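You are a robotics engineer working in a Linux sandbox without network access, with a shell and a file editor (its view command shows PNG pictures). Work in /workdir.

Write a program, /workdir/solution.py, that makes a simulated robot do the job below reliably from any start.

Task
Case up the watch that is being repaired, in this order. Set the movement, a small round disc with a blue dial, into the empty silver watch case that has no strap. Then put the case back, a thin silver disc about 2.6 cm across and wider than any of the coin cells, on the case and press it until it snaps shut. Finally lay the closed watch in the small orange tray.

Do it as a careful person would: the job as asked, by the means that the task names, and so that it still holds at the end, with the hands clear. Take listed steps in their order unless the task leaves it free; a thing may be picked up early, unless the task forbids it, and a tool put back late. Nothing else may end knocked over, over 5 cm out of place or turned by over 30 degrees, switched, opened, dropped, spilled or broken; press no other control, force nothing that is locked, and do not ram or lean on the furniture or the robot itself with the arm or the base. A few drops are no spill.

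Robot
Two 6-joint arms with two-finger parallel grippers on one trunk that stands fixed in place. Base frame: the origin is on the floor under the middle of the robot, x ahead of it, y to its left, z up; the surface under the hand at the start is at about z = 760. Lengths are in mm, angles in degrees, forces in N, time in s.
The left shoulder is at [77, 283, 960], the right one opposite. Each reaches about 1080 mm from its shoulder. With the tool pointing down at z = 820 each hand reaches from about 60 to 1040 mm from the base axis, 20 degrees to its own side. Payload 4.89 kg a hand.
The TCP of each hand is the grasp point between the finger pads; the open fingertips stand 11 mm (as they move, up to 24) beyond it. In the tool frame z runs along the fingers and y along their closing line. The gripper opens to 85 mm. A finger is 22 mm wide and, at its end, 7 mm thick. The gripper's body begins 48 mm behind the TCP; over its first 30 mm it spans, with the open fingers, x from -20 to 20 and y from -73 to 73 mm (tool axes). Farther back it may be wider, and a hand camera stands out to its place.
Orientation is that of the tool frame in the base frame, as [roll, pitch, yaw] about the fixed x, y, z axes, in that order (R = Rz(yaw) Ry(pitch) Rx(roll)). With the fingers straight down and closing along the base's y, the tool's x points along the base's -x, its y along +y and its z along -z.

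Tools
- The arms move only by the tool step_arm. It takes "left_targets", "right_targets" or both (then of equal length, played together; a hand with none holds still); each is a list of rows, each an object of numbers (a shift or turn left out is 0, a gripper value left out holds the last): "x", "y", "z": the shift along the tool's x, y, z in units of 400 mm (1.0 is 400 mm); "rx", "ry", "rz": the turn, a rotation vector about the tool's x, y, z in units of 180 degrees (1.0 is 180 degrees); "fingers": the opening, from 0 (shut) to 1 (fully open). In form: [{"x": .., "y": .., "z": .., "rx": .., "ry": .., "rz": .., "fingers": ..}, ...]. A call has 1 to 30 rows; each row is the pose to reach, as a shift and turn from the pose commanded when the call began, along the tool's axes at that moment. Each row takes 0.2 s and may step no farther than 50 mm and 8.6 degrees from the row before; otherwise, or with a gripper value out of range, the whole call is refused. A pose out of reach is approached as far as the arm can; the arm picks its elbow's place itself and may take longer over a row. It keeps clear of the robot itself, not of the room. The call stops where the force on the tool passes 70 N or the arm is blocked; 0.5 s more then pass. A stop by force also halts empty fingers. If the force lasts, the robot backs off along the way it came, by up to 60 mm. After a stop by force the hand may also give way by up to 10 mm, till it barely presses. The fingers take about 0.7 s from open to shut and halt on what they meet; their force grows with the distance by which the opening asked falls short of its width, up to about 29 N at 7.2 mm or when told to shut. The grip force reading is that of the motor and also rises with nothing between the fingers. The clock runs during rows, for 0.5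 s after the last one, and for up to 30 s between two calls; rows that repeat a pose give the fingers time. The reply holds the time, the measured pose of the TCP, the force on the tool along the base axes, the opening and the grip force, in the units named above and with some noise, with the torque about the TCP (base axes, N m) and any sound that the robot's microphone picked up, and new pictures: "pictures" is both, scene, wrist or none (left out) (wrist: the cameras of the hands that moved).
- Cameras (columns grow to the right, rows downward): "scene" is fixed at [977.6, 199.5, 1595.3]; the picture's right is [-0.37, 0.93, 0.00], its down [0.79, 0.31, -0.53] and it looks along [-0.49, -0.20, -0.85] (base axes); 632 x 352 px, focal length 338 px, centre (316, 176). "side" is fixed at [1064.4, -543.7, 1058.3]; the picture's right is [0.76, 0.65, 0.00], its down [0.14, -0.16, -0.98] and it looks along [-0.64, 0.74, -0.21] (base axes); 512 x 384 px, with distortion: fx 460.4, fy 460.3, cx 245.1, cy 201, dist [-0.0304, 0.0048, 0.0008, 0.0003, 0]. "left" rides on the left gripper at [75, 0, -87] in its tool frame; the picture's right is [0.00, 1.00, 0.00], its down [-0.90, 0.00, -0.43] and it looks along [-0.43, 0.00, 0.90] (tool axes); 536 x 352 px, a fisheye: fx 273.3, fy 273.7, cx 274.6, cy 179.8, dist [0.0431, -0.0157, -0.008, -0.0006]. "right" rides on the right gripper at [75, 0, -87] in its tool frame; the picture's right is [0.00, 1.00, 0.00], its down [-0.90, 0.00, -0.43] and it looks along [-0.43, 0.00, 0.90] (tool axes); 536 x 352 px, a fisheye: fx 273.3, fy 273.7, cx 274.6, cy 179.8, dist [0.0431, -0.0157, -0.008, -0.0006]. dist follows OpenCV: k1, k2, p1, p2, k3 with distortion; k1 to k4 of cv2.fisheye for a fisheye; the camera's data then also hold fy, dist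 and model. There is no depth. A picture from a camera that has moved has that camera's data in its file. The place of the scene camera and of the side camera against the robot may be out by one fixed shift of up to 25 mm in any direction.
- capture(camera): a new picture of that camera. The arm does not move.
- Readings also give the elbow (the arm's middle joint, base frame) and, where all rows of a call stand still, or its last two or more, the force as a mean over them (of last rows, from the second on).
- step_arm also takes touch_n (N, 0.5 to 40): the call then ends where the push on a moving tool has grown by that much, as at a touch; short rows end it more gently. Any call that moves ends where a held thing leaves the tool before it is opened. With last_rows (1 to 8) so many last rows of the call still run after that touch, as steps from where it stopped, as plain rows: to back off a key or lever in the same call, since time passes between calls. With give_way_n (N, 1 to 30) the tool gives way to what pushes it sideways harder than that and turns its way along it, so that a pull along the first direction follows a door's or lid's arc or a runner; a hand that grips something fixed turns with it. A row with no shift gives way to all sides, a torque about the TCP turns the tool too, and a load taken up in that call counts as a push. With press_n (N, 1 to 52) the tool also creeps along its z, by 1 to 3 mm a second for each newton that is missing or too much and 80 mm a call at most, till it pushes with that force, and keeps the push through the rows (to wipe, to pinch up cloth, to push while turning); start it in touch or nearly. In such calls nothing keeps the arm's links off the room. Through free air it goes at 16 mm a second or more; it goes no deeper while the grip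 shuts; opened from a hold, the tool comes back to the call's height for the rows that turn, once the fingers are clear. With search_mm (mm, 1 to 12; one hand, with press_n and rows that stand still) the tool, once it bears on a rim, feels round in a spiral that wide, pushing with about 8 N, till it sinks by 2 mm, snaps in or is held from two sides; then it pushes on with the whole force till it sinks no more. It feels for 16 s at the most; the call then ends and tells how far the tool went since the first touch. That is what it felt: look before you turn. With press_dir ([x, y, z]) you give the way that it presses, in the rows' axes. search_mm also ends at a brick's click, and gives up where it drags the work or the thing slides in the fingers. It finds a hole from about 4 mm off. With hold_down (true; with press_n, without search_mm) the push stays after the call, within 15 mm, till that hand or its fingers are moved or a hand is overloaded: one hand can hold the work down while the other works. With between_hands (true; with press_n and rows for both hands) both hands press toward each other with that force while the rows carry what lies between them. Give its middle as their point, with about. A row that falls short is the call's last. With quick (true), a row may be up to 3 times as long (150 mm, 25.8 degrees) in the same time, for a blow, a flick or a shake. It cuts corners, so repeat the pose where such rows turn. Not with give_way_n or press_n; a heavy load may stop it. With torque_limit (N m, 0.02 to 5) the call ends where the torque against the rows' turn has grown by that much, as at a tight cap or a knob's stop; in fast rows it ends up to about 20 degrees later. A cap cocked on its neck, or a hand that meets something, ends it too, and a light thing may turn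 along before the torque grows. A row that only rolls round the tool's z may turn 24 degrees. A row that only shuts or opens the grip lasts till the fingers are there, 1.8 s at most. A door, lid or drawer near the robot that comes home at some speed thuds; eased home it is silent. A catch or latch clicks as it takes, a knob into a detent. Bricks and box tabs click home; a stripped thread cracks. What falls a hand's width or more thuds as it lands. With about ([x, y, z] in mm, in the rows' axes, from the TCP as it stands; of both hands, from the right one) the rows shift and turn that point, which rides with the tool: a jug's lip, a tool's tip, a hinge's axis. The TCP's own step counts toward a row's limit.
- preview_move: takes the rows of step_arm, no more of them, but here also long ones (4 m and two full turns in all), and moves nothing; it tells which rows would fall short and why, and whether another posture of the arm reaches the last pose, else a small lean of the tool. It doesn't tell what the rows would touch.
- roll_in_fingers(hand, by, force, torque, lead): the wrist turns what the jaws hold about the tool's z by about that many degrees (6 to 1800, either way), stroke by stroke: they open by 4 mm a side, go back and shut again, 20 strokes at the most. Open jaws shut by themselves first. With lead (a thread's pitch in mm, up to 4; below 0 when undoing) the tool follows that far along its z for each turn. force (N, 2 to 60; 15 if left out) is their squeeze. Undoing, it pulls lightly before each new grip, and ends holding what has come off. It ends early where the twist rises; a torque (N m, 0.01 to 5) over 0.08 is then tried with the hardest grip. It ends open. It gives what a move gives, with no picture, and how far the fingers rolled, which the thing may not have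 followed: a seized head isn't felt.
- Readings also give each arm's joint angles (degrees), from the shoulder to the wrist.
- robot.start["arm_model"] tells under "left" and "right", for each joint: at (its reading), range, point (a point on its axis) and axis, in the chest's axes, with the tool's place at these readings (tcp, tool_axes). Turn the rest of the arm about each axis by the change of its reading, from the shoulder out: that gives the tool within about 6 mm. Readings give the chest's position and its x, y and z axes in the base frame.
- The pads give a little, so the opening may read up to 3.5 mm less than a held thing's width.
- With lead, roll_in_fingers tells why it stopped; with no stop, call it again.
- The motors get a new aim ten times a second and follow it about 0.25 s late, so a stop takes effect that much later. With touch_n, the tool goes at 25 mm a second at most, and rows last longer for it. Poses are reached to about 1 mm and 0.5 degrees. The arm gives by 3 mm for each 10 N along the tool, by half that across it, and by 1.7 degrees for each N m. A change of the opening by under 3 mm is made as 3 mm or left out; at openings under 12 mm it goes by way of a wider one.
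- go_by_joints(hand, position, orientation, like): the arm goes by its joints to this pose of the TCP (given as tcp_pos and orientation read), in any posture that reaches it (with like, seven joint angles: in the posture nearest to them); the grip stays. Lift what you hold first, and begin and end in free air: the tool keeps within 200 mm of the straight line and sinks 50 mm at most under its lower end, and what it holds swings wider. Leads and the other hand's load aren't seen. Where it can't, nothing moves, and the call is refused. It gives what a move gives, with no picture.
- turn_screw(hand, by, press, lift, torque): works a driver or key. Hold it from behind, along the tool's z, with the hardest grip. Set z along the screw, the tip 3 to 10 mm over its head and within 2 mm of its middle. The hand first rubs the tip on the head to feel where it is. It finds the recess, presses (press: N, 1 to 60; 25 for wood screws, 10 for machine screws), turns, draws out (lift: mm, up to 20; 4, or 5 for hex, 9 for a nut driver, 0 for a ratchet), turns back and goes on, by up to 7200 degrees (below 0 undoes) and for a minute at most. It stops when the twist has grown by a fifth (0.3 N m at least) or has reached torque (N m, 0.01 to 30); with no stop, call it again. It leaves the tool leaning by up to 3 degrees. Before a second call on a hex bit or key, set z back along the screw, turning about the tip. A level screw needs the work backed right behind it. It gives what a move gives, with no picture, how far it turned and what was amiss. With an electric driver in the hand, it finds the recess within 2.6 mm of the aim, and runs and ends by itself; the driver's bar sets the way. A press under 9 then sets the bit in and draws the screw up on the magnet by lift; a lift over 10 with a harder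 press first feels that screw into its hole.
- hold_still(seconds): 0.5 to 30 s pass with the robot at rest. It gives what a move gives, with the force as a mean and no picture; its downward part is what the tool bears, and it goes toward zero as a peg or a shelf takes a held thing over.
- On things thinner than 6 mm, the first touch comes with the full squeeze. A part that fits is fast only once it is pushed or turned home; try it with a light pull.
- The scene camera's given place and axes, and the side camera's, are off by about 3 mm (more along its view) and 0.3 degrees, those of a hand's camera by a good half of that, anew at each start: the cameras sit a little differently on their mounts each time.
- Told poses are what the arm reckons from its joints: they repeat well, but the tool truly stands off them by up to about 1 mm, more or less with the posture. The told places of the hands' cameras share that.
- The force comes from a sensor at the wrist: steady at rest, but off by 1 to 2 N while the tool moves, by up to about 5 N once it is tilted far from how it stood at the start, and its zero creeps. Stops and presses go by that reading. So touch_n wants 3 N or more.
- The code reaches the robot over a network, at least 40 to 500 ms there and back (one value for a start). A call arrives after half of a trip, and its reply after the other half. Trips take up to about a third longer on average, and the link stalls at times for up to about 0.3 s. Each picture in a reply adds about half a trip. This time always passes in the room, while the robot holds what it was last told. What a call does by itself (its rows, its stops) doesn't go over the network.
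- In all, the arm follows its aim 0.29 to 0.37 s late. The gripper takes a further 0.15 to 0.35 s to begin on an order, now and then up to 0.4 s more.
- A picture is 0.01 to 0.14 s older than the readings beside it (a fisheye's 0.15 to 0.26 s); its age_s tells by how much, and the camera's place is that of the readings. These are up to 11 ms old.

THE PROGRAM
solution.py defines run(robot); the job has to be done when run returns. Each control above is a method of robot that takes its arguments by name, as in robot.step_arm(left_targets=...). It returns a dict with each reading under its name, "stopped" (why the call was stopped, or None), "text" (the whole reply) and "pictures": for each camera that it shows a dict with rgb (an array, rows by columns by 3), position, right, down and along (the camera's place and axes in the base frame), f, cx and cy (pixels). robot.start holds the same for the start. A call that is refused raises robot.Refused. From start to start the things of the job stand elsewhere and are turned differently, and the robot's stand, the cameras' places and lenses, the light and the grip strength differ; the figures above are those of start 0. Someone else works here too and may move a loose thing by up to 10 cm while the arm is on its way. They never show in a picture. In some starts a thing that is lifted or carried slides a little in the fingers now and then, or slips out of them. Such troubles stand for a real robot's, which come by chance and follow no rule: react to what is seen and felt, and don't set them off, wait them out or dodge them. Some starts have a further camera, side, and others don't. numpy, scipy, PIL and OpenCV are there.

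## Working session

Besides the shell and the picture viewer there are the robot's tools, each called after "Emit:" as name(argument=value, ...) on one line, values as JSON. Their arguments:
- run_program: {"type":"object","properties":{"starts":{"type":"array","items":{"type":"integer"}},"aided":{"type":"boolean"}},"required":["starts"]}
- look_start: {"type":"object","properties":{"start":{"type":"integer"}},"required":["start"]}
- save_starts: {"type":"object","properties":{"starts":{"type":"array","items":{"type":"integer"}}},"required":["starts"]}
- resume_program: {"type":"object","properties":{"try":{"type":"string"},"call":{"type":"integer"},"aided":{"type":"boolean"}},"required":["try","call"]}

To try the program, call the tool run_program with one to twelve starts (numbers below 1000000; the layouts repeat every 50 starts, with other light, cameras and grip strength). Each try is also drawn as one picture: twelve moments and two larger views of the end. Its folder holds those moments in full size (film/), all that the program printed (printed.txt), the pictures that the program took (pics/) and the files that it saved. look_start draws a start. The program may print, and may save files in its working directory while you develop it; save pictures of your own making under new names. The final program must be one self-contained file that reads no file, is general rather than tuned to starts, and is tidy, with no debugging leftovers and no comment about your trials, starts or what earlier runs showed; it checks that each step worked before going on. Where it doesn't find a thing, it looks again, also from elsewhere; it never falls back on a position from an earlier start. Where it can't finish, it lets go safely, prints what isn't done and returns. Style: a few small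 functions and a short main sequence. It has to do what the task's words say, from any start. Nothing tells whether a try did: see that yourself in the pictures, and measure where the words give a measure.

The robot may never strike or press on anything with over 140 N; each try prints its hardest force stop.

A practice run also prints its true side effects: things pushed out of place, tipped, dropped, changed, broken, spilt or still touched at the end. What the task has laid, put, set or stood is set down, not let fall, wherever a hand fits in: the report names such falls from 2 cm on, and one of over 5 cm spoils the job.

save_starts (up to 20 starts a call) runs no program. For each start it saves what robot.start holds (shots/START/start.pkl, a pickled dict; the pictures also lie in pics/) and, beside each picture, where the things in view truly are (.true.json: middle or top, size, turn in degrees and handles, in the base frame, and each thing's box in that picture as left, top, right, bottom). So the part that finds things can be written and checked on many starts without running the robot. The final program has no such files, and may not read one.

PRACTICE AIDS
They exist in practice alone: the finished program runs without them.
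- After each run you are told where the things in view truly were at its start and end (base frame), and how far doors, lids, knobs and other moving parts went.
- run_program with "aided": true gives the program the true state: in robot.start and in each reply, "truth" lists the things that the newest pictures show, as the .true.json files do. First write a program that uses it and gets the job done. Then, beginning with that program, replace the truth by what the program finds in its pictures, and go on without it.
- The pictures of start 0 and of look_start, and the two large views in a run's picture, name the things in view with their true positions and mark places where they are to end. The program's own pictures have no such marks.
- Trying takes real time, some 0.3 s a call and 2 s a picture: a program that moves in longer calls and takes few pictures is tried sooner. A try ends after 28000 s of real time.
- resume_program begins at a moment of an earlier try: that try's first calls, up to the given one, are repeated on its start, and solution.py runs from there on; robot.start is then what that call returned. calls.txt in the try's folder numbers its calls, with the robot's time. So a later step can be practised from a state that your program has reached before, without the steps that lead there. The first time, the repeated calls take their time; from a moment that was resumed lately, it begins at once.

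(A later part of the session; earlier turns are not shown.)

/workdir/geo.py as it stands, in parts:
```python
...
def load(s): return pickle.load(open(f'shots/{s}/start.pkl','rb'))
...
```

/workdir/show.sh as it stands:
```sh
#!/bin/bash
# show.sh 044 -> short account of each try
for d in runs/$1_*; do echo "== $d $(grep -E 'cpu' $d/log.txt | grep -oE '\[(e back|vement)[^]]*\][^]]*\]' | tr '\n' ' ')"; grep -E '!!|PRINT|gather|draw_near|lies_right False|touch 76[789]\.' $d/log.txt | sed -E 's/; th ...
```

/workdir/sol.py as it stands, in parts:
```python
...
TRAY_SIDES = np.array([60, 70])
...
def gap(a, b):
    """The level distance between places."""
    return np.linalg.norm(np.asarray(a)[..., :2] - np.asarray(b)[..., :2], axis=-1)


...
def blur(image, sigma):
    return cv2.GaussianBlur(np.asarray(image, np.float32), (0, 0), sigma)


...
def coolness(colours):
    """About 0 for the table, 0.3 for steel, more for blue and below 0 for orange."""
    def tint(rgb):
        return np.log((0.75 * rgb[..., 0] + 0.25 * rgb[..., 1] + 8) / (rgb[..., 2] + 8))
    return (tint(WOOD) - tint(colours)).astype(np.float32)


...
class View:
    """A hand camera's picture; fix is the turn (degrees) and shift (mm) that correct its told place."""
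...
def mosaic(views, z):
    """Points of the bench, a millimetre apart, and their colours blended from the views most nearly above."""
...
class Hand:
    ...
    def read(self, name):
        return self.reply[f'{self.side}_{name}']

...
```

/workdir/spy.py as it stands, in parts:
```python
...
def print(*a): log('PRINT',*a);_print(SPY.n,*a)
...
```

```bash
cd /workdir && ./show.sh 051; sed -n '/^29[0-9] /,$p' runs/051_start31/log.txt | grep -v fit_circle | cut -c1-200 | head -80
```

```text
== runs/051_start18 [vement [442.0, -286.0, 769.0] y-71.0 t6] [e back [442.0, -286.0, 772.0] y86.0 t0] 
216 touch 769.52|221 !! None ['heard: snap'] [470.1, 171.0, 792.0] [728.9, -440.4, 1100.5]|223 !! None ['heard: pop'] [469.8, 171.1, 792.8] [729.6, -440.0, 1100.3]|229 touch 769.39|234 !!  (left hand): the force on the tool passed its limit at 70 N (the readings ['heard: snap'] [469.3, 172.3, 792.3] [729.6, -440.2, 1100.0]|242 touch 768.42|267 !!  (left hand): the held thing left the tool  [] [462.2, 39.1, 811.5] [729.9, -440.1, 1100.0]|268 PRINT Trouble: the watch case slipped out of the fingers.|327 PRINT The closed watch lies in the tray.|
== runs/051_start25 [vement [387.0, 31.0, 769.0] y139.0 t6] [e back [387.0, 31.0, 772.0] y27.0 t0] 
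213 touch 769.11|218 !! None ['heard: snap'] [271.7, 56.3, 791.3] [729.4, -440.1, 1099.7]|226 touch 767.73|263 PRINT The closed watch lies in the tray.|
== runs/051_start28 [e back [360.0, -290.0, 772.0] y177.0 t0] [vement [360.0, -290.0, 768.0] y77.0 t3] 
159 draw_near [952.  21.] -> [877.9   54.14] left [878.4  54.  825.2] [179.9, 0.1, 155.7]|249 touch 768.26|250 !!  (left hand): the force on the tool passed its limit at 70 N (the readings [] [495.8, 232.6, 791.7] [730.3, -439.6, 1099.5]|253 !! None ['heard: snap'] [496.0, 232.6, 791.2] [729.5, -439.6, 1099.9]|254 !!  (left hand): the force on the tool passed its limit at 70 N (the readings [] [498.3, 231.9, 791.7] [730.3, -439.4, 1099.4]|259 touch 767.60|272 touch 767.59|285 touch 767.62|325 PRINT The closed watch lies in the tray.|
== runs/051_start29 [vement [422.0, -164.0, 768.0] y-153.0 t5] [e back [422.0, -164.0, 772.0] y82.0 t0] 
147 touch 767.14|208 touch 769.85|213 !! None ['heard: snap'] [371.4, -91.2, 792.0] [729.2, -439.9, 1100.2]|221 touch 768.32|258 PRINT The closed watch lies in the tray.|
== runs/051_start30 [vement [301.0, -121.0, 768.0] y-58.0 t4] [e back [301.0, -121.0, 772.0] y105.0 t0] 
147 touch 767.02|207 touch 769.36|211 !!  (left hand): the force on the tool passed its limit at 70 N (the readings ['heard: snap'] [439.2, 113.7, 791.8] [729.9, -440.1, 1099.8]|219 touch 768.22|258 PRINT The closed watch lies in the tray.|
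== runs/051_start31 [vement [346.0, -9.0, 768.0] y-154.0 t5] [e back [346.0, -9.0, 772.0] y96.0 t0] 
213 touch 769.48|229 touch 769.39|259 gather case back|259 PRINT Trouble: the back did not snap shut.|274 touch 769.08|278 !! None ['heard: snap'] [470.4, 131.7, 791.9] [728.3, -439.4, 1099.9]|286 touch 768.28|299 touch 767.97|423 PRINT The closed watch lies in the tray.|
== runs/051_start33 [vement [272.0, 20.0, 769.0] y157.0 t6] [e back [272.0, 20.0, 772.0] y44.0 t0] 
147 touch 767.09|219 touch 769.46|223 !! None ['heard: snap'] [432.2, 118.7, 792.0] [729.4, -439.7, 1100.4]|231 touch 768.41|269 PRINT The closed watch lies in the tray.|
== runs/051_start34 [vement [430.0, 15.0, 768.0] y-174.0 t3] [e back [430.0, 15.0, 772.0] y-43.0 t0] 
219 touch 769.01|223 !! None ['heard: snap'] [354.1, -52.8, 791.4] [729.5, -440.0, 1100.0]|231 touch 768.17|244 touch 768.00|281 PRINT The closed watch lies in the tray.|
== runs/051_start36 [vement [418.0, -280.0, 769.0] y119.0 t6] [e back [418.0, -280.0, 772.0] y140.0 t0] 
221 touch 768.83|225 !! None ['heard: snap'] [377.9, -55.9, 791.1] [729.6, -439.0, 1100.5]|233 touch 767.41|272 PRINT The closed watch lies in the tray.|
== runs/051_start38 [e back [421.0, -333.0, 772.0] y148.0 t0] [vement [421.0, -333.0, 769.0] y147.0 t6] 
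211 touch 769.43|215 !!  (left hand): the force on the tool passed its limit at 70 N (the readings ['heard: snap'] [395.0, -58.9, 792.0] [730.7, -438.4, 1099.4]|223 touch 768.30|248 !!  (left hand): the held thing left the tool [] [413.9, -238.2, 811.1] [730.7, -438.4, 1099.4]|249 PRINT Trouble: the watch case slipped out of the fingers.|306 PRINT The closed watch lies in the tray.|
290 step press {'press_n': 45} [-0.4, -0.9, 42.7] [470.9 131.7 790.8]
291 step press {'press_n': 52} [-2.3, 0.7, 53.2] [471.2 131.4 790.6]
292 step press {'press_n': 52} [-2.4, 0.6, 52.9] [471.9 131.1 790.7]
299 touch 767.97 at [468.1 132.9 792. ] off [-0.27  0.35]
300 candidates orange tray 26 []
386 candidates orange tray 26 [[345.0, -10.0]]
390 inspect_tray (array([345.23,  -9.42]), 73.81079864501953, np.int64(75)) [s tray [346.0, -9.0, 763.0] y-12.0 tNone]
390 watch_in_tray None [h case [468.0, 133.0, 763.0] y-17.0 t0]
395 recognise watch case [467.45 132.72 766.  ] [h case [468.0, 133.0, 763.0] y-17.0 t0]
399 recognise watch case [467.47 132.88 766.  ] [h case [468.0, 133.0, 763.0] y-17.0 t0]
399 inspect_disc left watch case guess [468.37 132.55] axis,yaw (-18, np.int64(-20)) hand [505.1 119.  811.9] [-179.7, 0.3, 160.1]
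404 touch 759.26 at [467.5 132.8 783.2] off [-0.11 -0.  ]
407 pick watch case w27.3 hang 18.2
409 follow 14 poses from [468. 133. 812. -20.] to [345.  -9. 811.  75.] top 28
415 touch 764.38 at [345.5  -9.8 788.2] off [ 0.27 -0.38]
422 inspect_tray (array([345.13,  -9.54]), 74.05460357666016, np.int64(75)) [s tray [346.0, -9.0, 763.0] y-12.0 tNone]
422 watch_in_tray [-0.32 -0.42] [h case [346.0, -9.0, 767.0] y77.0 t0]
423 PRINT The closed watch lies in the tray.
423 cpu 25 [h case [346.0, -9.0, 767.0] y77.0 t0] [s tray [346.0, -9.0, 763.0] y-12.0 tNone] [vement [346.0, -9.0, 768.0] y-154.0 t5] [e back [346.0, -9.0, 772.0] y96.0 t0]
```

```bash
cd /workdir && cat t42.py; cat t19.py | head -40; cat > t50.py <<'E'
import pickle,sys,numpy as np,cv2
from sol import *
k=pickle.load(open('runs/051_start31/keep.pkl','rb'))
views=[View(p,np.zeros(6)) for n,p,t in k[:26]]
plane,col=mosaic(views,777)
i,j=345-220,-10+520
crop=col[max(i-70,0):i+70,j-70:j+70]
cool=blur(coolness(col),1.5)[max(i-70,0):i+70,j-70:j+70]
ims=[np.clip(crop,0,255).astype(np.uint8)]+[np.repeat((cool<l)[...,None]*255,3,2).astype(np.uint8) for l in(-.2,-.35,-.55)]
cv2.imwrite('v/a.png',cv2.resize(np.hstack(ims)[...,::-1],None,fx=2,fy=2))
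E
python3 t50.py
```

```text
from t19 import *
d=sys.argv[1]
K=pickle.load(open(f'runs/{d}/keep.pkl','rb'))
b=bench_of([[p for n,p,T in K[:13]],[p for n,p,T in K[13:26]]]);h=b.hands[1]
k=1.8;pl,col=mosaic(b.views,770);im=cv2.resize(np.uint8(np.clip(col[...,::-1],0,255)),None,fx=k,fy=k,interpolation=cv2.INTER_CUBIC)
px=lambda p:(int((p[1]+520)*k),int((p[0]-220)*k))
for p in b.obstacles[np.argsort(b.obstacles[:,2])]:
    if p[2]>776: cv2.circle(im,px(p),1,(0,255,255) if p[2]<785 else (0,128,255) if p[2]<800 else (0,0,255) if p[2]<850 else (255,0,255),-1)
cv2.imwrite('v/a.png',im[int(230*k):int(720*k)])
import sys,pickle,glob,cv2,numpy as np,time,json
import sol
from sol import *
np.set_printoptions(precision=2,suppress=True,linewidth=200)
def sets():
    for d in sorted(glob.glob('runs/022_*')):
        o=pickle.load(open(f'{d}/out.pkl','rb'));yield d,[o['svright'],o['svleft']],o['T']
    for d in sorted(glob.glob('runs/02[34]_*')):
        K=pickle.load(open(f'{d}/keep.pkl','rb'));yield d,[[p for n,p,T in K[:13]],[p for n,p,T in K[13:26]]],K[25][2]
class R: start={}
def bench_of(sw):
    b=Bench(R);sw=[[View(p,np.zeros(6)) for p in s] for s in sw];b.views=sum(sw,[]);b.obstacles=np.vstack([find_obstacles(sw),low_things(b.views)]);return b
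def at(T,n): t=T[n];return np.array(t.get('centre',t.get('top')),float)
if __name__=='__main__':
  ims=[]
  for d,sw,T in sets():
    b=bench_of(sw);out=d[5:]
    for part,n in((MOVEMENT,'watch movement'),(BACK,'case back'),(EMPTY_CASE,'watch case')):
        plane,col=mosaic(b.views,part.heights[0])
        top=max(l for l in np.arange(0.3,1,0.02) if any(gap(c,at(T,n))<12 for c in discs(plane,col,part,l)) or l<0.31)
        out+=f' {part.name} {top:.2f} n={len(discs(plane,col,part,part.likeness))}'
    h=b.hands[1];m,c,t=at(T,'watch movement'),at(T,'watch case'),at(T,'orange parts tray')
    im=np.uint8(np.clip(mosaic(b.views,763)[1][...,::-1],0,255)).copy()
    for p in b.obstacles[b.obstacles[:,2]==770]: cv2.circle(im,(int(p[1]+520),int(p[0]-220)),1,(0,255,0),-1)
    for A,B in((m,c),(c,t)):
        h.reply={'left_tcp_pos':[*A[:2],800],'left_orientation':[180,0,180]};h.load=MOVEMENT
        ya,yb=b.best_yaw(A),b.best_yaw(B);h.reply['left_orientation'][2]=180+ya
        t0=time.time();P=b.route(h,np.r_[B[:2],yb]);t0=time.time()-t0
        H=np.array([b.safe_height(p) for p in P])-TIP-TABLE
        out+=f' | yaw {ya} {yb} max {H.max():.0f} mean {H.mean():.0f} len {gap(P[1:],P[:-1]).sum():.0f} {t0:.1f}s'
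        for p,z in zip(P,H): cv2.circle(im,(int(p[1]+520),int(p[0]-220)),int(z/4),(0,0,255) if z>40 else (0,255,255),2)
    print(out,flush=True);ims.append(cv2.resize(im,None,fx=.6,fy=.6,interpolation=cv2.INTER_AREA))
  cv2.imwrite('v/a.png',np.vstack([np.hstack(ims[i:i+3]) for i in (10,13,16)]))
```

View /workdir/v/a.png

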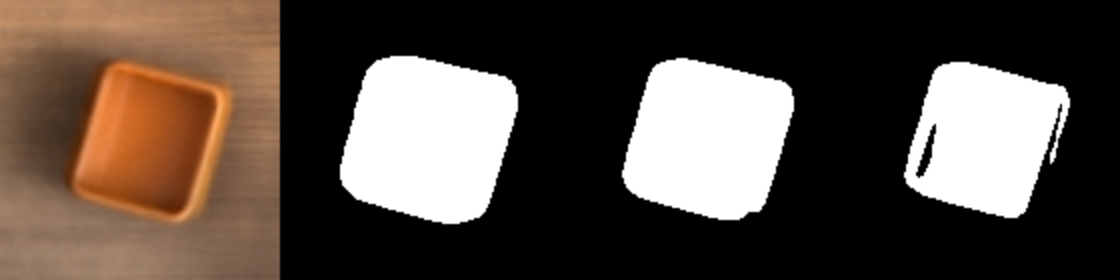

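```bash
cd /workdir && cat > t51.py <<'E'
import pickle,sys,glob,numpy as np,cv2
from sol import *
def shapes(plane,colours):
    cool=blur(coolness(colours),1.5);found=[]
    for limit in(-0.2,-0.35,-0.55,-0.75):
        for cells in cv2.findContours(np.uint8(cool < limit), cv2.RETR_EXTERNAL, cv2.CHAIN_APPROX_NONE)[0]:
            outline = np.float32(plane[cells[:, 0, 1], cells[:, 0, 0], :2])
            centre, sides, yaw = cv2.minAreaRect(outline)
            misfit = np.abs(np.sort(sides) - TRAY_SIDES).max()
            if misfit<22: found.append((limit,round(misfit,1),round(cv2.contourArea(outline)/np.prod(sides),2),np.round(centre)))
    return found
seen=set()
for d in sorted(glob.glob('runs/0[45]*_*/keep.pkl'))[::-1]:
    s=d.split('/')[1].split('_')[1]
    K=pickle.load(open(d,'rb'))
    if s in seen or len(K)<27 or K[0][0]>12: continue
    T=K[25][2]
    if 'orange parts tray' not in T: continue
    seen.add(s);t=T['orange parts tray'];t=t.get('centre',t.get('top'))
    f=shapes(*mosaic([View(p,np.zeros(6)) for n,p,_ in K[:26]],777))
    print(s,t[:2],[x[:3] for x in f if gap(x[3],t)<15],'OTHER',[x for x in f if gap(x[3],t)>=15],flush=True)
E
python3 t51.py | sed 's/np.float64//g'
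```

```text
start38 [421.0, -334.0] [(-0.2, (10.9), (0.93)), (-0.35, (8.0), (0.93)), (-0.55, (4.7), (0.93)), (-0.75, (2.0), (0.92))] OTHER [(-0.2, (20.2), (0.77), array([820., 400.]))]
start36 [419.0, -279.0] [(-0.2, (9.1), (0.94)), (-0.35, (5.6), (0.94)), (-0.55, (2.1), (0.94)), (-0.75, (4.1), (0.93))] OTHER []
start34 [429.0, 17.0] [(-0.2, (11.8), (0.93)), (-0.35, (9.7), (0.92)), (-0.55, (5.9), (0.91))] OTHER [(-0.2, (13.1), (0.77), array([873., 458.])), (-0.35, (17.8), (0.78), array([872., 458.]))]
start33 [273.0, 20.0] [(-0.2, (13.7), (0.93)), (-0.35, (11.2), (0.93)), (-0.55, (7.9), (0.91)), (-0.75, (2.4), (0.49))] OTHER [(-0.2, (14.0), (0.8), array([ 496., -466.]))]
start31 [346.0, -9.0] [(-0.2, (18.3), (0.91)), (-0.35, (14.6), (0.92)), (-0.55, (10.8), (0.88)), (-0.75, (3.0), (0.79))] OTHER [(-0.2, (13.8), (0.77), array([875., 464.])), (-0.35, (17.9), (0.79), array([874., 462.]))]
start30 [302.0, -118.0] [(-0.2, (5.5), (0.94)), (-0.35, (2.9), (0.94)), (-0.55, (0.5), (0.86)), (-0.75, (6.5), (0.52))] OTHER [(-0.2, (19.0), (0.81), array([824., 460.]))]
start29 [421.0, -164.0] [(-0.2, (5.8), (0.94)), (-0.35, (3.3), (0.94)), (-0.55, (4.6), (0.88))] OTHER [(-0.75, (18.1), (0.2), array([ 434., -154.]))]
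start28 [362.0, -286.0] [(-0.2, (8.8), (0.94)), (-0.35, (6.3), (0.94)), (-0.55, (3.1), (0.94)), (-0.75, (4.3), (0.94))] OTHER [(-0.2, (15.8), (0.75), array([875., 400.])), (-0.35, (20.6), (0.78), array([874., 398.]))]
start25 [387.0, 31.0] [(-0.2, (10.7), (0.92)), (-0.35, (7.9), (0.93)), (-0.55, (4.7), (0.93)), (-0.75, (3.7), (0.49))] OTHER [(-0.2, (21.0), (0.82), array([825., 458.]))]
start18 [443.0, -286.0] [(-0.2, (9.2), (0.94)), (-0.35, (6.4), (0.95)), (-0.55, (3.5), (0.94)), (-0.75, (2.0), (0.94))] OTHER [(-0.2, (21.4), (0.74), array([819., 399.]))]
start8 [435.0, -17.0] [(-0.2, (15.0), (0.89)), (-0.35, (10.4), (0.89)), (-0.55, (5.4), (0.87)), (-0.75, (7.0), (0.56))] OTHER [(-0.2, (13.0), (0.79), array([ 491., -464.]))]
start27 [396.0, 49.0] [(-0.2, (11.4), (0.92)), (-0.35, (7.2), (0.93)), (-0.55, (3.5), (0.92)), (-0.75, (4.8), (0.3))] OTHER [(-0.2, (17.6), (0.81), array([824., 458.])), (-0.35, (21.4), (0.77), array([825., 458.]))]
start23 [348.0, -33.0] [(-0.2, (4.7), (0.93)), (-0.35, (2.4), (0.93)), (-0.55, (6.9), (0.87)), (-0.75, (9.0), (0.76))] OTHER [(-0.2, (3.8), (0.71), array([ 490., -477.]))]
start22 [293.0, -142.0] [(-0.2, (4.9), (0.94)), (-0.35, (1.8), (0.94)), (-0.55, (3.0), (0.7)), (-0.75, (7.9), (0.16))] OTHER []
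start21 [402.0, -120.0] [(-0.2, (5.2), (0.93)), (-0.35, (2.9), (0.89)), (-0.55, (4.9), (0.65)), (-0.75, (7.8), (0.44))] OTHER []
start14 [409.0, -75.0] [(-0.2, (5.4), (0.93)), (-0.35, (2.9), (0.93)), (-0.55, (0.7), (0.86)), (-0.75, (7.0), (0.33))] OTHER [(-0.2, (13.7), (0.76), array([876., 463.])), (-0.35, (15.7), (0.78), array([875., 461.])), (-0.55, (19.9), (0.75), array([875., 460.]))]
start6 [364.0, 12.0] [(-0.2, (12.9), (0.92)), (-0.35, (10.1), (0.92)), (-0.55, (6.6), (0.91)), (-0.75, (6.5), (0.72))] OTHER [(-0.2, (20.9), (0.83), array([822., 457.]))]
start5 [332.0, -158.0] [(-0.2, (5.6), (0.93)), (-0.35, (3.0), (0.94)), (-0.55, (0.2), (0.93)), (-0.75, (6.5), (0.31))] OTHER []
start2 [277.0, -192.0] [(-0.2, (6.0), (0.94)), (-0.35, (3.5), (0.94)), (-0.55, (0.3), (0.94)), (-0.75, (5.2), (0.51))] OTHER []
start19 [355.0, 23.0] [(-0.2, (15.1), (0.87)), (-0.35, (7.0), (0.91)), (-0.55, (6.1), (0.69))] OTHER [(-0.2, (22.0), (0.73), array([820., 402.]))]
start16 [511.0, -266.0] [(-0.2, (8.1), (0.94)), (-0.35, (5.7), (0.93)), (-0.55, (1.6), (0.94)), (-0.75, (4.1), (0.94))] OTHER [(-0.2, (19.5), (0.78), array([874., 396.]))]
start12 [293.0, -89.0] [(-0.2, (5.7), (0.94)), (-0.35, (2.8), (0.94)), (-0.55, (1.4), (0.88)), (-0.75, (5.5), (0.5))] OTHER [(-0.2, (21.5), (0.74), array([819., 397.]))]
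start76 [424.0, -360.0] [(-0.2, (11.6), (0.93)), (-0.35, (8.2), (0.93)), (-0.55, (3.7), (0.94)), (-0.75, (5.5), (0.57))] OTHER [(-0.2, (21.4), (0.75), array([820., 396.]))]
start70 [389.0, -378.0] [(-0.2, (12.1), (0.93)), (-0.35, (9.7), (0.93)), (-0.55, (6.5), (0.93)), (-0.75, (3.4), (0.93))] OTHER [(-0.2, (21.6), (0.81), array([825., 460.]))]
start35 [460.0, -254.0] [(-0.2, (7.5), (0.93)), (-0.35, (5.0), (0.93)), (-0.55, (2.5), (0.93)), (-0.75, (3.2), (0.92))] OTHER [(-0.2, (19.0), (0.61), array([ 593., -477.]))]
start26 [424.0, -360.0] [(-0.2, (11.5), (0.94)), (-0.35, (8.2), (0.93)), (-0.55, (2.2), (0.88)), (-0.75, (6.7), (0.74))] OTHER []
start13 [413.0, -178.0] [(-0.2, (6.0), (0.94)), (-0.35, (2.8), (0.94)), (-0.55, (1.0), (0.93))] OTHER [(-0.75, (19.5), (0.16), array([ 428., -178.]))]
start10 [423.0, -282.0] [(-0.2, (8.3), (0.94)), (-0.35, (5.1), (0.94)), (-0.55, (2.0), (0.94)), (-0.75, (5.4), (0.94))] OTHER [(-0.2, (11.0), (0.81), array([ 496., -464.]))]
```

```bash
cd /workdir && for s in 18 28 30 38 31 34; do echo == $s; grep -E 'step press|!!|touch 76[789]' runs/051_start$s/log.txt | cut -c1-150 | head -32; done; grep -E '^ *(249|250|251) ' runs/051_start28/calls.txt | cut -c1-400
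```

```text
== 18
216 touch 769.52 at [467.6 171.7 793.4] off [ 0.22 -1.11]
217 step press {'press_n': 20} [-0.9, 0.0, 19.0] [468.  171.5 792.8]
218 step press {'press_n': 30} [-1.4, 0.5, 29.2] [468.9 171.6 792.5]
219 step press {'press_n': 38} [-3.0, -0.6, 37.0] [469.4 171.6 792.4]
220 step press {'press_n': 45} [-3.7, 1.9, 45.4] [469.8 170.9 792.4]
221 !! None ['heard: snap'] [470.1, 171.0, 792.0] [728.9, -440.4, 1100.5]
221 step press {'press_n': 52} [-7.8, 1.6, 57.9] [470.1 171.  792. ]
222 step press {'press_n': 52} [-4.1, 0.1, 52.3] [470.2 171.  792. ]
223 !! None ['heard: pop'] [469.8, 171.1, 792.8] [729.6, -440.0, 1100.3]
229 touch 769.39 at [467.3 173.3 793.3] off [-0.08  0.49]
230 step press {'press_n': 20} [-1.8, 0.7, 21.6] [468.2 173.1 792.9]
231 step press {'press_n': 30} [-1.9, 1.3, 31.3] [468.6 172.9 792.7]
232 step press {'press_n': 38} [-2.5, 0.9, 36.5] [469.2 172.4 792.7]
233 step press {'press_n': 45} [-6.1, 3.1, 47.9] [469.3 172.5 792.2]
234 !! stopped in row 3 (left hand): the force on the tool passed its limit at 70 N (the readings ['heard: snap'] [469.3, 172.3, 792.3] [729.6, -440.2
234 step press {'press_n': 52} [0.7, 0.1, 1.0] [469.3 172.3 792.3]
235 step press {'press_n': 52} [-6.7, 3.4, 51.4] [470.6 171.8 790.7]
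242 touch 768.42 at [467.5 172.7 792.3] off [ 0.12 -0.11]
267 !! stopped in row 8 (left hand): the held thing left the tool; the commanded pose is now the  [] [462.2, 39.1, 811.5] [729.9, -440.1, 1100.0]
== 28
249 touch 768.26 at [495.2 232.6 792.2] off [ 0.31 -0.68]
250 !! stopped in row 4 (left hand): the force on the tool passed its limit at 70 N (the readings [] [495.8, 232.6, 791.7] [730.3, -439.6, 1099.5]
250 step press {'press_n': 20} [-0.1, -0.5, 3.5] [495.8 232.6 791.7]
251 step press {'press_n': 30} [-6.0, 1.3, 28.8] [496.  232.6 791.3]
252 step press {'press_n': 38} [-6.5, -0.5, 37.1] [496.  232.6 791.3]
253 !! None ['heard: snap'] [496.0, 232.6, 791.2] [729.5, -439.6, 1099.9]
253 step press {'press_n': 45} [-8.0, -0.3, 44.9] [496.  232.6 791.2]
254 !! stopped in row 2 (left hand): the force on the tool passed its limit at 70 N (the readings [] [498.3, 231.9, 791.7] [730.3, -439.4, 1099.4]
254 step press {'press_n': 52} [-1.9, 0.7, 4.9] [498.3 231.9 791.7]
259 touch 767.60 at [495.1 232.8 791.9] off [ 0.21 -0.48]
260 step press {'press_n': 20} [-2.3, -0.6, 19.9] [495.8 233.  790.9]
261 step press {'press_n': 30} [-3.1, 1.3, 30.4] [496.5 232.5 790.9]
262 step press {'press_n': 38} [-2.5, -0.1, 37.2] [497.1 232.6 790.5]
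263 step press {'press_n': 45} [-1.9, 0.1, 45.0] [497.5 232.5 790.9]
264 step press {'press_n': 52} [-3.9, 0.1, 53.0] [497.5 232.5 790.9]
265 step press {'press_n': 52} [-3.2, 0.0, 50.4] [497.5 232.4 790.9]
272 touch 767.59 at [494.7 232.7 791.8] off [-0.19 -0.58]
273 step press {'press_n': 20} [-3.8, -0.1, 20.3] [496.  232.5 791.1]
274 step press {'press_n': 30} [-3.2, 0.8, 30.7] [496.7 232.3 790.9]
275 step press {'press_n': 38} [-2.5, -0.2, 37.7] [497.5 232.1 790.9]
276 step press {'press_n': 45} [-3.7, 2.4, 46.2] [497.7 231.9 791.3]
277 step press {'press_n': 52} [-3.2, 0.6, 50.9] [497.7 232.  791.3]
278 step press {'press_n': 52} [-5.2, 2.8, 54.1] [497.7 231.9 791.3]
285 touch 767.62 at [495.2 233.  791.8] off [ 0.31 -0.28]
== 30
147 touch 767.02 at [438.3 116.2 790.9] off [0.6  0.09]
207 touch 769.36 at [436.9 114.5 793.3] off [ 0.59 -0.73]
208 step press {'press_n': 20} [-2.8, 0.7, 18.7] [437.5 114.6 792.6]
209 step press {'press_n': 30} [-3.6, 1.9, 29.0] [437.7 114.2 792.4]
210 step press {'press_n': 38} [-3.8, 2.0, 38.6] [438.3 113.6 792.7]
211 !! stopped in row 6 (left hand): the force on the tool passed its limit at 70 N (the readings ['heard: snap'] [439.2, 113.7, 791.8] [729.9, -440.1
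211 step press {'press_n': 45} [-1.4, 1.2, 4.5] [439.2 113.7 791.8]
212 step press {'press_n': 52} [-7.7, 4.6, 52.7] [440.4 113.  790.6]
219 touch 768.22 at [436.5 115.  792.1] off [ 0.19 -0.23]
== 38
211 touch 769.43 at [393.5 -57.5 793.4] off [0.01 0.34]
212 step press {'press_n': 20} [0.0, 1.7, 19.2] [394.1 -57.9 793. ]
213 step press {'press_n': 30} [-2.1, 4.2, 30.9] [394.4 -58.7 792.7]
214 step press {'press_n': 38} [-2.3, 2.5, 37.4] [394.9 -59.1 792.6]
215 !! stopped in row 4 (left hand): the force on the tool passed its limit at 70 N (the readings ['heard: snap'] [395.0, -58.9, 792.0] [730.7, -438.4
215 step press {'press_n': 45} [-0.1, 0.5, 2.7] [395.  -58.9 792. ]
216 step press {'press_n': 52} [-7.1, 8.9, 50.2] [396.6 -60.1 790.8]
223 touch 768.30 at [393.  -57.8 792.3] off [-0.49  0.04]
248 !! stopped in row 11 (left hand): the held thing left the tool; the commanded pose is now the [] [413.9, -238.2, 811.1] [730.7, -438.4, 1099.4]
== 31
213 touch 769.48 at [469.1 133.  793.3] off [0.27 0.25]
214 step press {'press_n': 20} [-3.6, 1.8, 18.9] [469.6 132.7 792.8]
215 step press {'press_n': 30} [-3.1, 0.5, 29.2] [470.1 132.8 792.7]
216 step press {'press_n': 38} [-5.3, 0.9, 38.6] [470.7 132.5 792.2]
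217 step press {'press_n': 45} [-4.8, 2.9, 47.4] [471.2 132.  792.1]
218 step press {'press_n': 52} [-2.3, 1.4, 53.0] [471.9 132.  792.3]
219 step press {'press_n': 52} [-2.9, 0.6, 53.1] [472.3 131.9 792.3]
220 step press {'touch_n': 20} [-2.5, 0.3, 54.5] [472.6 131.8 792.3]
221 step press {'touch_n': 20} [-1.4, 1.5, 57.6] [472.8 131.7 792.3]
222 step press {'touch_n': 20} [-2.0, 1.5, 60.3] [473.  131.4 792.3]
229 touch 769.39 at [468.7 132.8 793. ] off [-0.13  0.05]
274 touch 769.08 at [468.5 132.5 793.2] off [ 0.13 -0.05]
275 step press {'press_n': 20} [-1.6, -0.1, 20.5] [469.6 132.3 792.7]
276 step press {'press_n': 30} [-3.3, 1.3, 29.0] [470.1 132.2 792.6]
277 step press {'press_n': 38} [-2.5, 2.1, 38.2] [470.3 131.9 792.4]
278 !! None ['heard: snap'] [470.4, 131.7, 791.9] [728.3, -439.4, 1099.9]
278 step press {'press_n': 45} [-4.7, 3.0, 46.3] [470.4 131.7 791.9]
279 step press {'press_n': 52} [-5.9, 3.7, 51.6] [470.4 131.7 791.7]
286 touch 768.28 at [468.6 132.6 792.1] off [0.23 0.05]
287 step press {'press_n': 20} [-0.5, -0.1, 21.2] [469.  132.2 791.2]
288 step press {'press_n': 30} [-2.0, 0.4, 29.1] [469.7 132.3 791. ]
289 step press {'press_n': 38} [-1.9, 1.5, 38.8] [470.5 131.9 790.8]
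290 step press {'press_n': 45} [-0.4, -0.9, 42.7] [470.9 131.7 790.8]
291 step press {'press_n': 52} [-2.3, 0.7, 53.2] [471.2 131.4 790.6]
292 step press {'press_n': 52} [-2.4, 0.6, 52.9] [471.9 131.1 790.7]
299 touch 767.97 at [468.1 132.9 792. ] off [-0.27  0.35]
== 34
219 touch 769.01 at [352.9 -50.9 793.1] off [-0.01  0.36]
220 step press {'press_n': 20} [-1.5, 3.6, 19.6] [353.3 -51.6 792.7]
221 step press {'press_n': 30} [-3.1, 3.2, 29.8] [353.7 -52.  792.5]
222 step press {'press_n': 38} [-2.1, 4.8, 38.3] [353.9 -52.6 792.3]
223 !! None ['heard: snap'] [354.1, -52.8, 791.4] [729.5, -440.0, 1100.0]
223 step press {'press_n': 45} [-3.0, 2.8, 42.3] [354.1 -52.8 791.4]
224 step press {'press_n': 52} [-3.8, 4.1, 50.5] [354.6 -53.3 791.3]
231 touch 768.17 at [352.9 -51.2 792.2] off [-0.01  0.06]
232 step press {'press_n': 20} [-1.1, 1.3, 18.6] [353.7 -52.3 791.4]
233 step press {'press_n': 30} [0.0, 2.3, 31.9] [354.3 -53.  790.7]
234 step press {'press_n': 38} [-2.0, 2.0, 39.2] [354.5 -53.2 791.1]
235 step press {'press_n': 45} [-2.8, 3.1, 44.0] [354.5 -53.3 791. ]
236 step press {'press_n': 52} [-4.0, 4.7, 51.5] [354.5 -53.3 791. ]
237 step press {'press_n': 52} [-4.1, 4.7, 51.7] [354.5 -53.3 791. ]
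244 touch 768.00 at [352.2 -50.8 792. ] off [-0.71  0.46]
249 360.4 s step_arm
250 361.8 s step_arm
251 363.8 s step_arm
```

```bash
cd /workdir && python3 - <<'E'
s=open('sol.py').read()
old="""            misfit = np.abs(np.sort(sides) - TRAY_SIDES).max()
            if misfit < 9 and cv2.contourArea(outline) > 0.84 * np.prod(sides):
                found.append((misfit, centre, yaw + 90 * (sides[0] > sides[1])))
"""
new="""            excess = np.sort(sides) - TRAY_SIDES
            if -9 < excess.min() and excess.max() < 14 and cv2.contourArea(outline) > 0.84 * np.prod(sides):
                found.append((np.abs(excess).max(), centre, yaw + 90 * (sides[0] > sides[1])))
"""
assert old in s
s=s.replace(old,new)
open('sol.py','w').write(s)
E
awk 'length>120{print FILENAME": "FNR": "length}' sol.py; ls runs/051_start28; cat sol.py spy.py > solution.py; cp sol.py sol_v5.py; ls runs | sed 's/.*_start//' | sort -n | uniq | tr '\n' ' '
```

```text
calls.txt
film
film.png
keep.pkl
log.txt
pics
printed.txt
solution.py
0 1 2 3 4 5 6 7 8 9 10 11 12 13 14 15 16 17 18 19 20 21 22 23 25 26 27 28 29 30 31 32 33 34 35 36 37 38 39 54 70 76 
```

Emit:
run_program(starts=[100,107,109,115,124,139,101,103,104,111,117,132], aided=true)

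```text
start 100: the program ran to its end; ended at 407 s after 280 calls; force stops 0; side effects: none; picture: runs/052_start100/film.png
truly, at the start (base frame, mm): watch movement middle [867.0, 109.0, 762.0], turned 90.0 degrees; watch case well top [454.0, -134.0, 763.0], turned -126.0 degrees; watch case middle [454.0, -134.0, 763.0], turned -48.0 degrees; orange parts tray top [457.0, -41.0, 763.0], turned 86.0 degrees; lid middle [565.0, -375.0, 970.0], turned 90.0 degrees; water bottle middle [565.0, -375.0, 866.0], turned 90.0 degrees; eyeglass loupe middle [600.0, -200.0, 776.0], turned 90.0 degrees; blue watch short strap middle [568.0, 277.0, 762.0], turned to -0.0 degrees (shut -100.0, open 35.0); stopped watch middle [570.0, 330.0, 765.0], turned 176.0 degrees; movement holder middle [575.0, -135.0, 765.0], turned 90.0 degrees; scent bottle middle [790.0, -284.0, 809.0], turned 85.0 degrees; case back middle [415.0, 220.0, 771.0], turned 90.0 degrees; button cell middle [637.0, -419.0, 767.0], turned 130.0 degrees; black cap middle [415.0, 220.0, 765.0], turned 90.0 degrees; plastic beaker middle [565.0, -460.0, 815.0], turned 90.0 degrees; coin cell middle [666.0, -419.0, 766.0], turned -150.0 degrees
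truly, at the end (base frame, mm): watch movement middle [458.0, -42.0, 769.0], turned 125.0 degrees; watch case well top [458.0, -42.0, 767.0], turned -88.0 degrees; watch case middle [458.0, -42.0, 767.0], turned -10.0 degrees; orange parts tray top [457.0, -42.0, 763.0], turned 86.0 degrees; lid middle [565.0, -375.0, 970.0], turned 90.0 degrees; small spray bottle trigger middle [823.0, -648.0, 940.0], turned to -0.0 degrees (shut 0.0, open 20.0); case back middle [458.0, -42.0, 772.0], turned 128.0 degrees; parts tray middle [457.0, -42.0, 769.0], turned 82.0 degrees; water bottle middle [565.0, -375.0, 866.0], turned 90.0 degrees; bar box lid middle [579.0, 50.0, 777.0], turned to -0.0 degrees (shut 0.0, open 170.0); movement holder middle [575.0, -135.0, 765.0], turned 90.0 degrees; lid middle [867.0, -284.0, 860.0], turned 170.0 degrees; black watch short strap middle [617.0, -42.0, 762.0], turned to 0.6 degrees (shut -100.0, open 35.0); spring bar box middle [578.0, 50.0, 768.0], turned 90.0 degrees; medium spring bar middle [583.0, 49.0, 765.0], turned 102.0 degrees; medium spring bar middle [594.0, 49.0, 765.0], turned 88.0 degrees
truly, parts that move: blue watch short strap turns from -100 (shut) to 35 (open) degrees: -0 at the start, -0 to -0 on the way, -0 at the end; blue watch long strap turns from -100 (shut) to 35 (open) degrees: -0.1 at the start, -0.1 to -0.1 on the way, -0.1 at the end; cell box lid turns from 0 (shut) to 150 (open) degrees: -0 at the start, -0 to -0 on the way, -0 at the end; press lever turns from -59 (shut) to 7 (open) degrees: 0 at the start, 0 to 0 on the way, 0 at the end; mint pack lid turns from 0 (shut) to 130 (open) degrees: -0 at the start, -0 to -0 on the way, -0 at the end; clove pack lid turns from 0 (shut) to 130 (open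) degrees: 0 at the start, 0 to 0 on the way, 0 at the end; black watch short strap turns from -100 (shut) to 35 (open) degrees: 0.6 at the start, 0.6 to 0.6 on the way, 0.6 at the end; resin watch short strap turns from -10 (shut) to 80 (open) degrees: 0 at the start, 0 to 0 on the way, 0 at the end
280 The closed watch lies in the tray.

start 107: the program ran to its end; ended at 422 s after 272 calls; force stops 0; side effects: none; picture: runs/052_start107/film.png
truly, at the start (base frame, mm): watch movement middle [817.0, 109.0, 762.0], turned 90.0 degrees; watch case well top [420.0, -80.0, 763.0], turned 127.0 degrees; watch case middle [420.0, -80.0, 763.0], turned -155.0 degrees; orange parts tray top [423.0, -180.0, 763.0], turned 110.0 degrees; press lever middle [739.0, 266.0, 850.0], turned to 0.0 degrees (shut -59.0, open 7.0); lid middle [817.0, -284.0, 860.0], turned 170.0 degrees; display stand middle [697.0, -125.0, 794.0], turned 52.0 degrees; scent bottle middle [740.0, -284.0, 809.0], turned 85.0 degrees; lid middle [816.0, 439.0, 968.0], turned 70.0 degrees; tape roll middle [683.0, -98.0, 784.0], turned 90.0 degrees; mobile phone middle [761.0, 228.0, 826.0], turned 51.0 degrees; press ram middle [705.0, 224.0, 801.0], slid to 0.0 (shut -14.0, open 2.0); case press middle [719.0, 241.0, 808.0], turned 52.0 degrees; oil bottle middle [817.0, -284.0, 811.0], turned 170.0 degrees; frosted cap middle [794.0, -254.0, 772.0], turned 90.0 degrees; worn strap middle [673.0, 378.0, 761.0], turned -10.0 degrees
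truly, at the end (base frame, mm): watch movement middle [422.0, -179.0, 768.0], turned 140.0 degrees; watch case well top [422.0, -179.0, 767.0], turned 117.0 degrees; watch case middle [422.0, -179.0, 767.0], turned -165.0 degrees; orange parts tray top [423.0, -180.0, 763.0], turned 110.0 degrees; lid middle [515.0, -375.0, 970.0], turned 90.0 degrees; small spray bottle trigger middle [773.0, -648.0, 940.0], turned to -0.0 degrees (shut 0.0, open 20.0); case back middle [422.0, -179.0, 772.0], turned 78.0 degrees; lid middle [817.0, -284.0, 860.0], turned 170.0 degrees; parts tray middle [423.0, -180.0, 769.0], turned 106.0 degrees; eyeglass loupe middle [550.0, -200.0, 776.0], turned 90.0 degrees; water bottle middle [515.0, -375.0, 866.0], turned 90.0 degrees; movement holder middle [525.0, -135.0, 765.0], turned 90.0 degrees; small spray bottle middle [742.0, -648.0, 872.0], turned 180.0 degrees; scent bottle middle [740.0, -284.0, 809.0], turned 85.0 degrees; button cell middle [674.0, -450.0, 765.0], turned -30.0 degrees; button cell middle [674.0, -419.0, 765.0], turned 10.0 degrees
truly, parts that move: press lever turns from -59 (shut) to 7 (open) degrees: 0 at the start, 0 to 0 on the way, 0 at the end; press ram slides from -14 (shut) to 2 (open) mm: 0 at the start, 0 to 0 on the way, 0 at the end; cell box lid turns from 0 (shut) to 150 (open) degrees: -0 at the start, -0 to -0 on the way, -0 at the end; worn strap end turns from -70 (shut) to 70 (open) degrees: -0 at the start, -0 to -0 on the way, -0 at the end; leather strap middle turns from -70 (shut) to 70 (open) degrees: 0 at the start, 0 to 0 on the way, 0 at the end; leather strap end turns from -70 (shut) to 70 (open) degrees: 0 at the start, 0 to 0 on the way, 0 at the end; mint pack lid turns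 from 0 (shut) to 130 (open) degrees: -0 at the start, -0 to -0 on the way, -0 at the end; clove pack lid turns from 0 (shut) to 130 (open) degrees: 0 at the start, 0 to 0 on the way, 0 at the end
272 The closed watch lies in the tray.

start 109: the program ran to its end; ended at 460 s after 278 calls; force stops 0; side effects: none; picture: runs/052_start109/film.png
truly, at the start (base frame, mm): watch movement middle [817.0, 109.0, 762.0], turned 90.0 degrees; watch case well top [279.0, 83.0, 763.0], turned 168.0 degrees; watch case middle [279.0, 83.0, 763.0], turned -114.0 degrees; orange parts tray top [393.0, 102.0, 763.0], turned 139.0 degrees; movement holder middle [525.0, -135.0, 765.0], turned 90.0 degrees; black watch short strap middle [567.0, -42.0, 762.0], turned to 0.6 degrees (shut -100.0, open 35.0); lid middle [622.0, 488.0, 801.0], turned 76.0 degrees; eyeglass loupe middle [550.0, -200.0, 776.0], turned 90.0 degrees; tape roll middle [683.0, -98.0, 784.0], turned 90.0 degrees; black chronograph middle [624.0, -31.0, 766.0], turned 99.0 degrees; display stand middle [697.0, -125.0, 794.0], turned 52.0 degrees; bar box lid middle [529.0, 50.0, 777.0], turned to -0.0 degrees (shut 0.0, open 170.0); clear tub middle [622.0, 488.0, 781.0], turned 76.0 degrees; spring bar box middle [528.0, 50.0, 768.0], turned 90.0 degrees; mesh strap middle [692.0, -29.0, 764.0], turned 70.0 degrees; lid middle [515.0, -375.0, 970.0], turned 90.0 degrees
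truly, at the end (base frame, mm): watch movement middle [391.0, 102.0, 769.0], turned 169.0 degrees; watch case well top [391.0, 102.0, 767.0], turned 144.0 degrees; watch case middle [391.0, 102.0, 767.0], turned -138.0 degrees; orange parts tray top [393.0, 102.0, 763.0], turned 139.0 degrees; lid middle [515.0, -375.0, 970.0], turned 90.0 degrees; small spray bottle trigger middle [773.0, -648.0, 940.0], turned to -0.0 degrees (shut 0.0, open 20.0); case back middle [391.0, 102.0, 772.0], turned 68.0 degrees; lid middle [817.0, -284.0, 860.0], turned 170.0 degrees; parts tray middle [393.0, 102.0, 769.0], turned 135.0 degrees; black cap middle [365.0, 220.0, 765.0], turned 90.0 degrees; bar box lid middle [529.0, 50.0, 777.0], turned to -0.0 degrees (shut 0.0, open 170.0); long spring bar middle [533.0, 85.0, 765.0], turned 130.0 degrees; long spring bar middle [544.0, 85.0, 765.0], turned 116.0 degrees; spring bar box middle [528.0, 50.0, 768.0], turned 90.0 degrees; medium spring bar middle [533.0, 49.0, 765.0], turned 102.0 degrees; small spray bottle middle [742.0, -648.0, 872.0], turned -180.0 degrees
truly, parts that move: black watch short strap turns from -100 (shut) to 35 (open) degrees: 0.6 at the start, 0.6 to 0.6 on the way, 0.6 at the end; bar box lid turns from 0 (shut) to 170 (open) degrees: -0 at the start, -0 to -0 on the way, -0 at the end; blue watch long strap turns from -100 (shut) to 35 (open) degrees: -0.1 at the start, -0.1 to -0.1 on the way, -0.1 at the end; worn strap end turns from -70 (shut) to 70 (open) degrees: -0.1 at the start, -0.1 to -0.1 on the way, -0.1 at the end; press lever turns from -59 (shut) to 7 (open) degrees: 0 at the start, 0 to 0 on the way, 0 at the end; mint pack lid turns from 0 (shut) to 130 (open) degrees: -0 at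 the start, -0 to -0 on the way, -0 at the end; clove pack lid turns from 0 (shut) to 130 (open) degrees: 0 at the start, 0 to 0 on the way, 0 at the end; resin watch short strap turns from -10 (shut) to 80 (open) degrees: 0 at the start, 0 to 0 on the way, 0 at the end
278 The closed watch lies in the tray.

start 115: the program ran to its end; ended at 404 s after 267 calls; force stops 0; side effects: none; picture: runs/052_start115/film.png
truly, at the start (base frame, mm): watch movement middle [863.0, 48.0, 762.0], turned 141.0 degrees; watch case well top [452.0, 81.0, 763.0], turned 131.0 degrees; watch case middle [452.0, 81.0, 763.0], turned -151.0 degrees; orange parts tray top [439.0, -326.0, 763.0], turned -39.0 degrees; display stand middle [747.0, -175.0, 794.0], turned 52.0 degrees; lid middle [867.0, -334.0, 860.0], turned 170.0 degrees; scent bottle middle [790.0, -334.0, 809.0], turned 85.0 degrees; tape roll middle [733.0, -148.0, 784.0], turned 90.0 degrees; eyeglass loupe middle [600.0, -250.0, 776.0], turned 90.0 degrees; lid middle [565.0, -425.0, 970.0], turned 90.0 degrees; oil bottle middle [867.0, -334.0, 811.0], turned 170.0 degrees; frosted cap middle [844.0, -304.0, 772.0], turned 90.0 degrees; stopped watch middle [570.0, 280.0, 765.0], turned 176.0 degrees; blue watch short strap middle [568.0, 227.0, 762.0], turned to -0.0 degrees (shut -100.0, open 35.0); press lever middle [789.0, 216.0, 850.0], turned to 0.0 degrees (shut -59.0, open 7.0); paper receipt middle [859.0, -229.0, 760.0], its own corners [[809.0, -254.0, 760.0], [857.0, -285.0, 760.0], [910.0, -203.0, 760.0], [862.0, -172.0, 760.0]], 100% lying open
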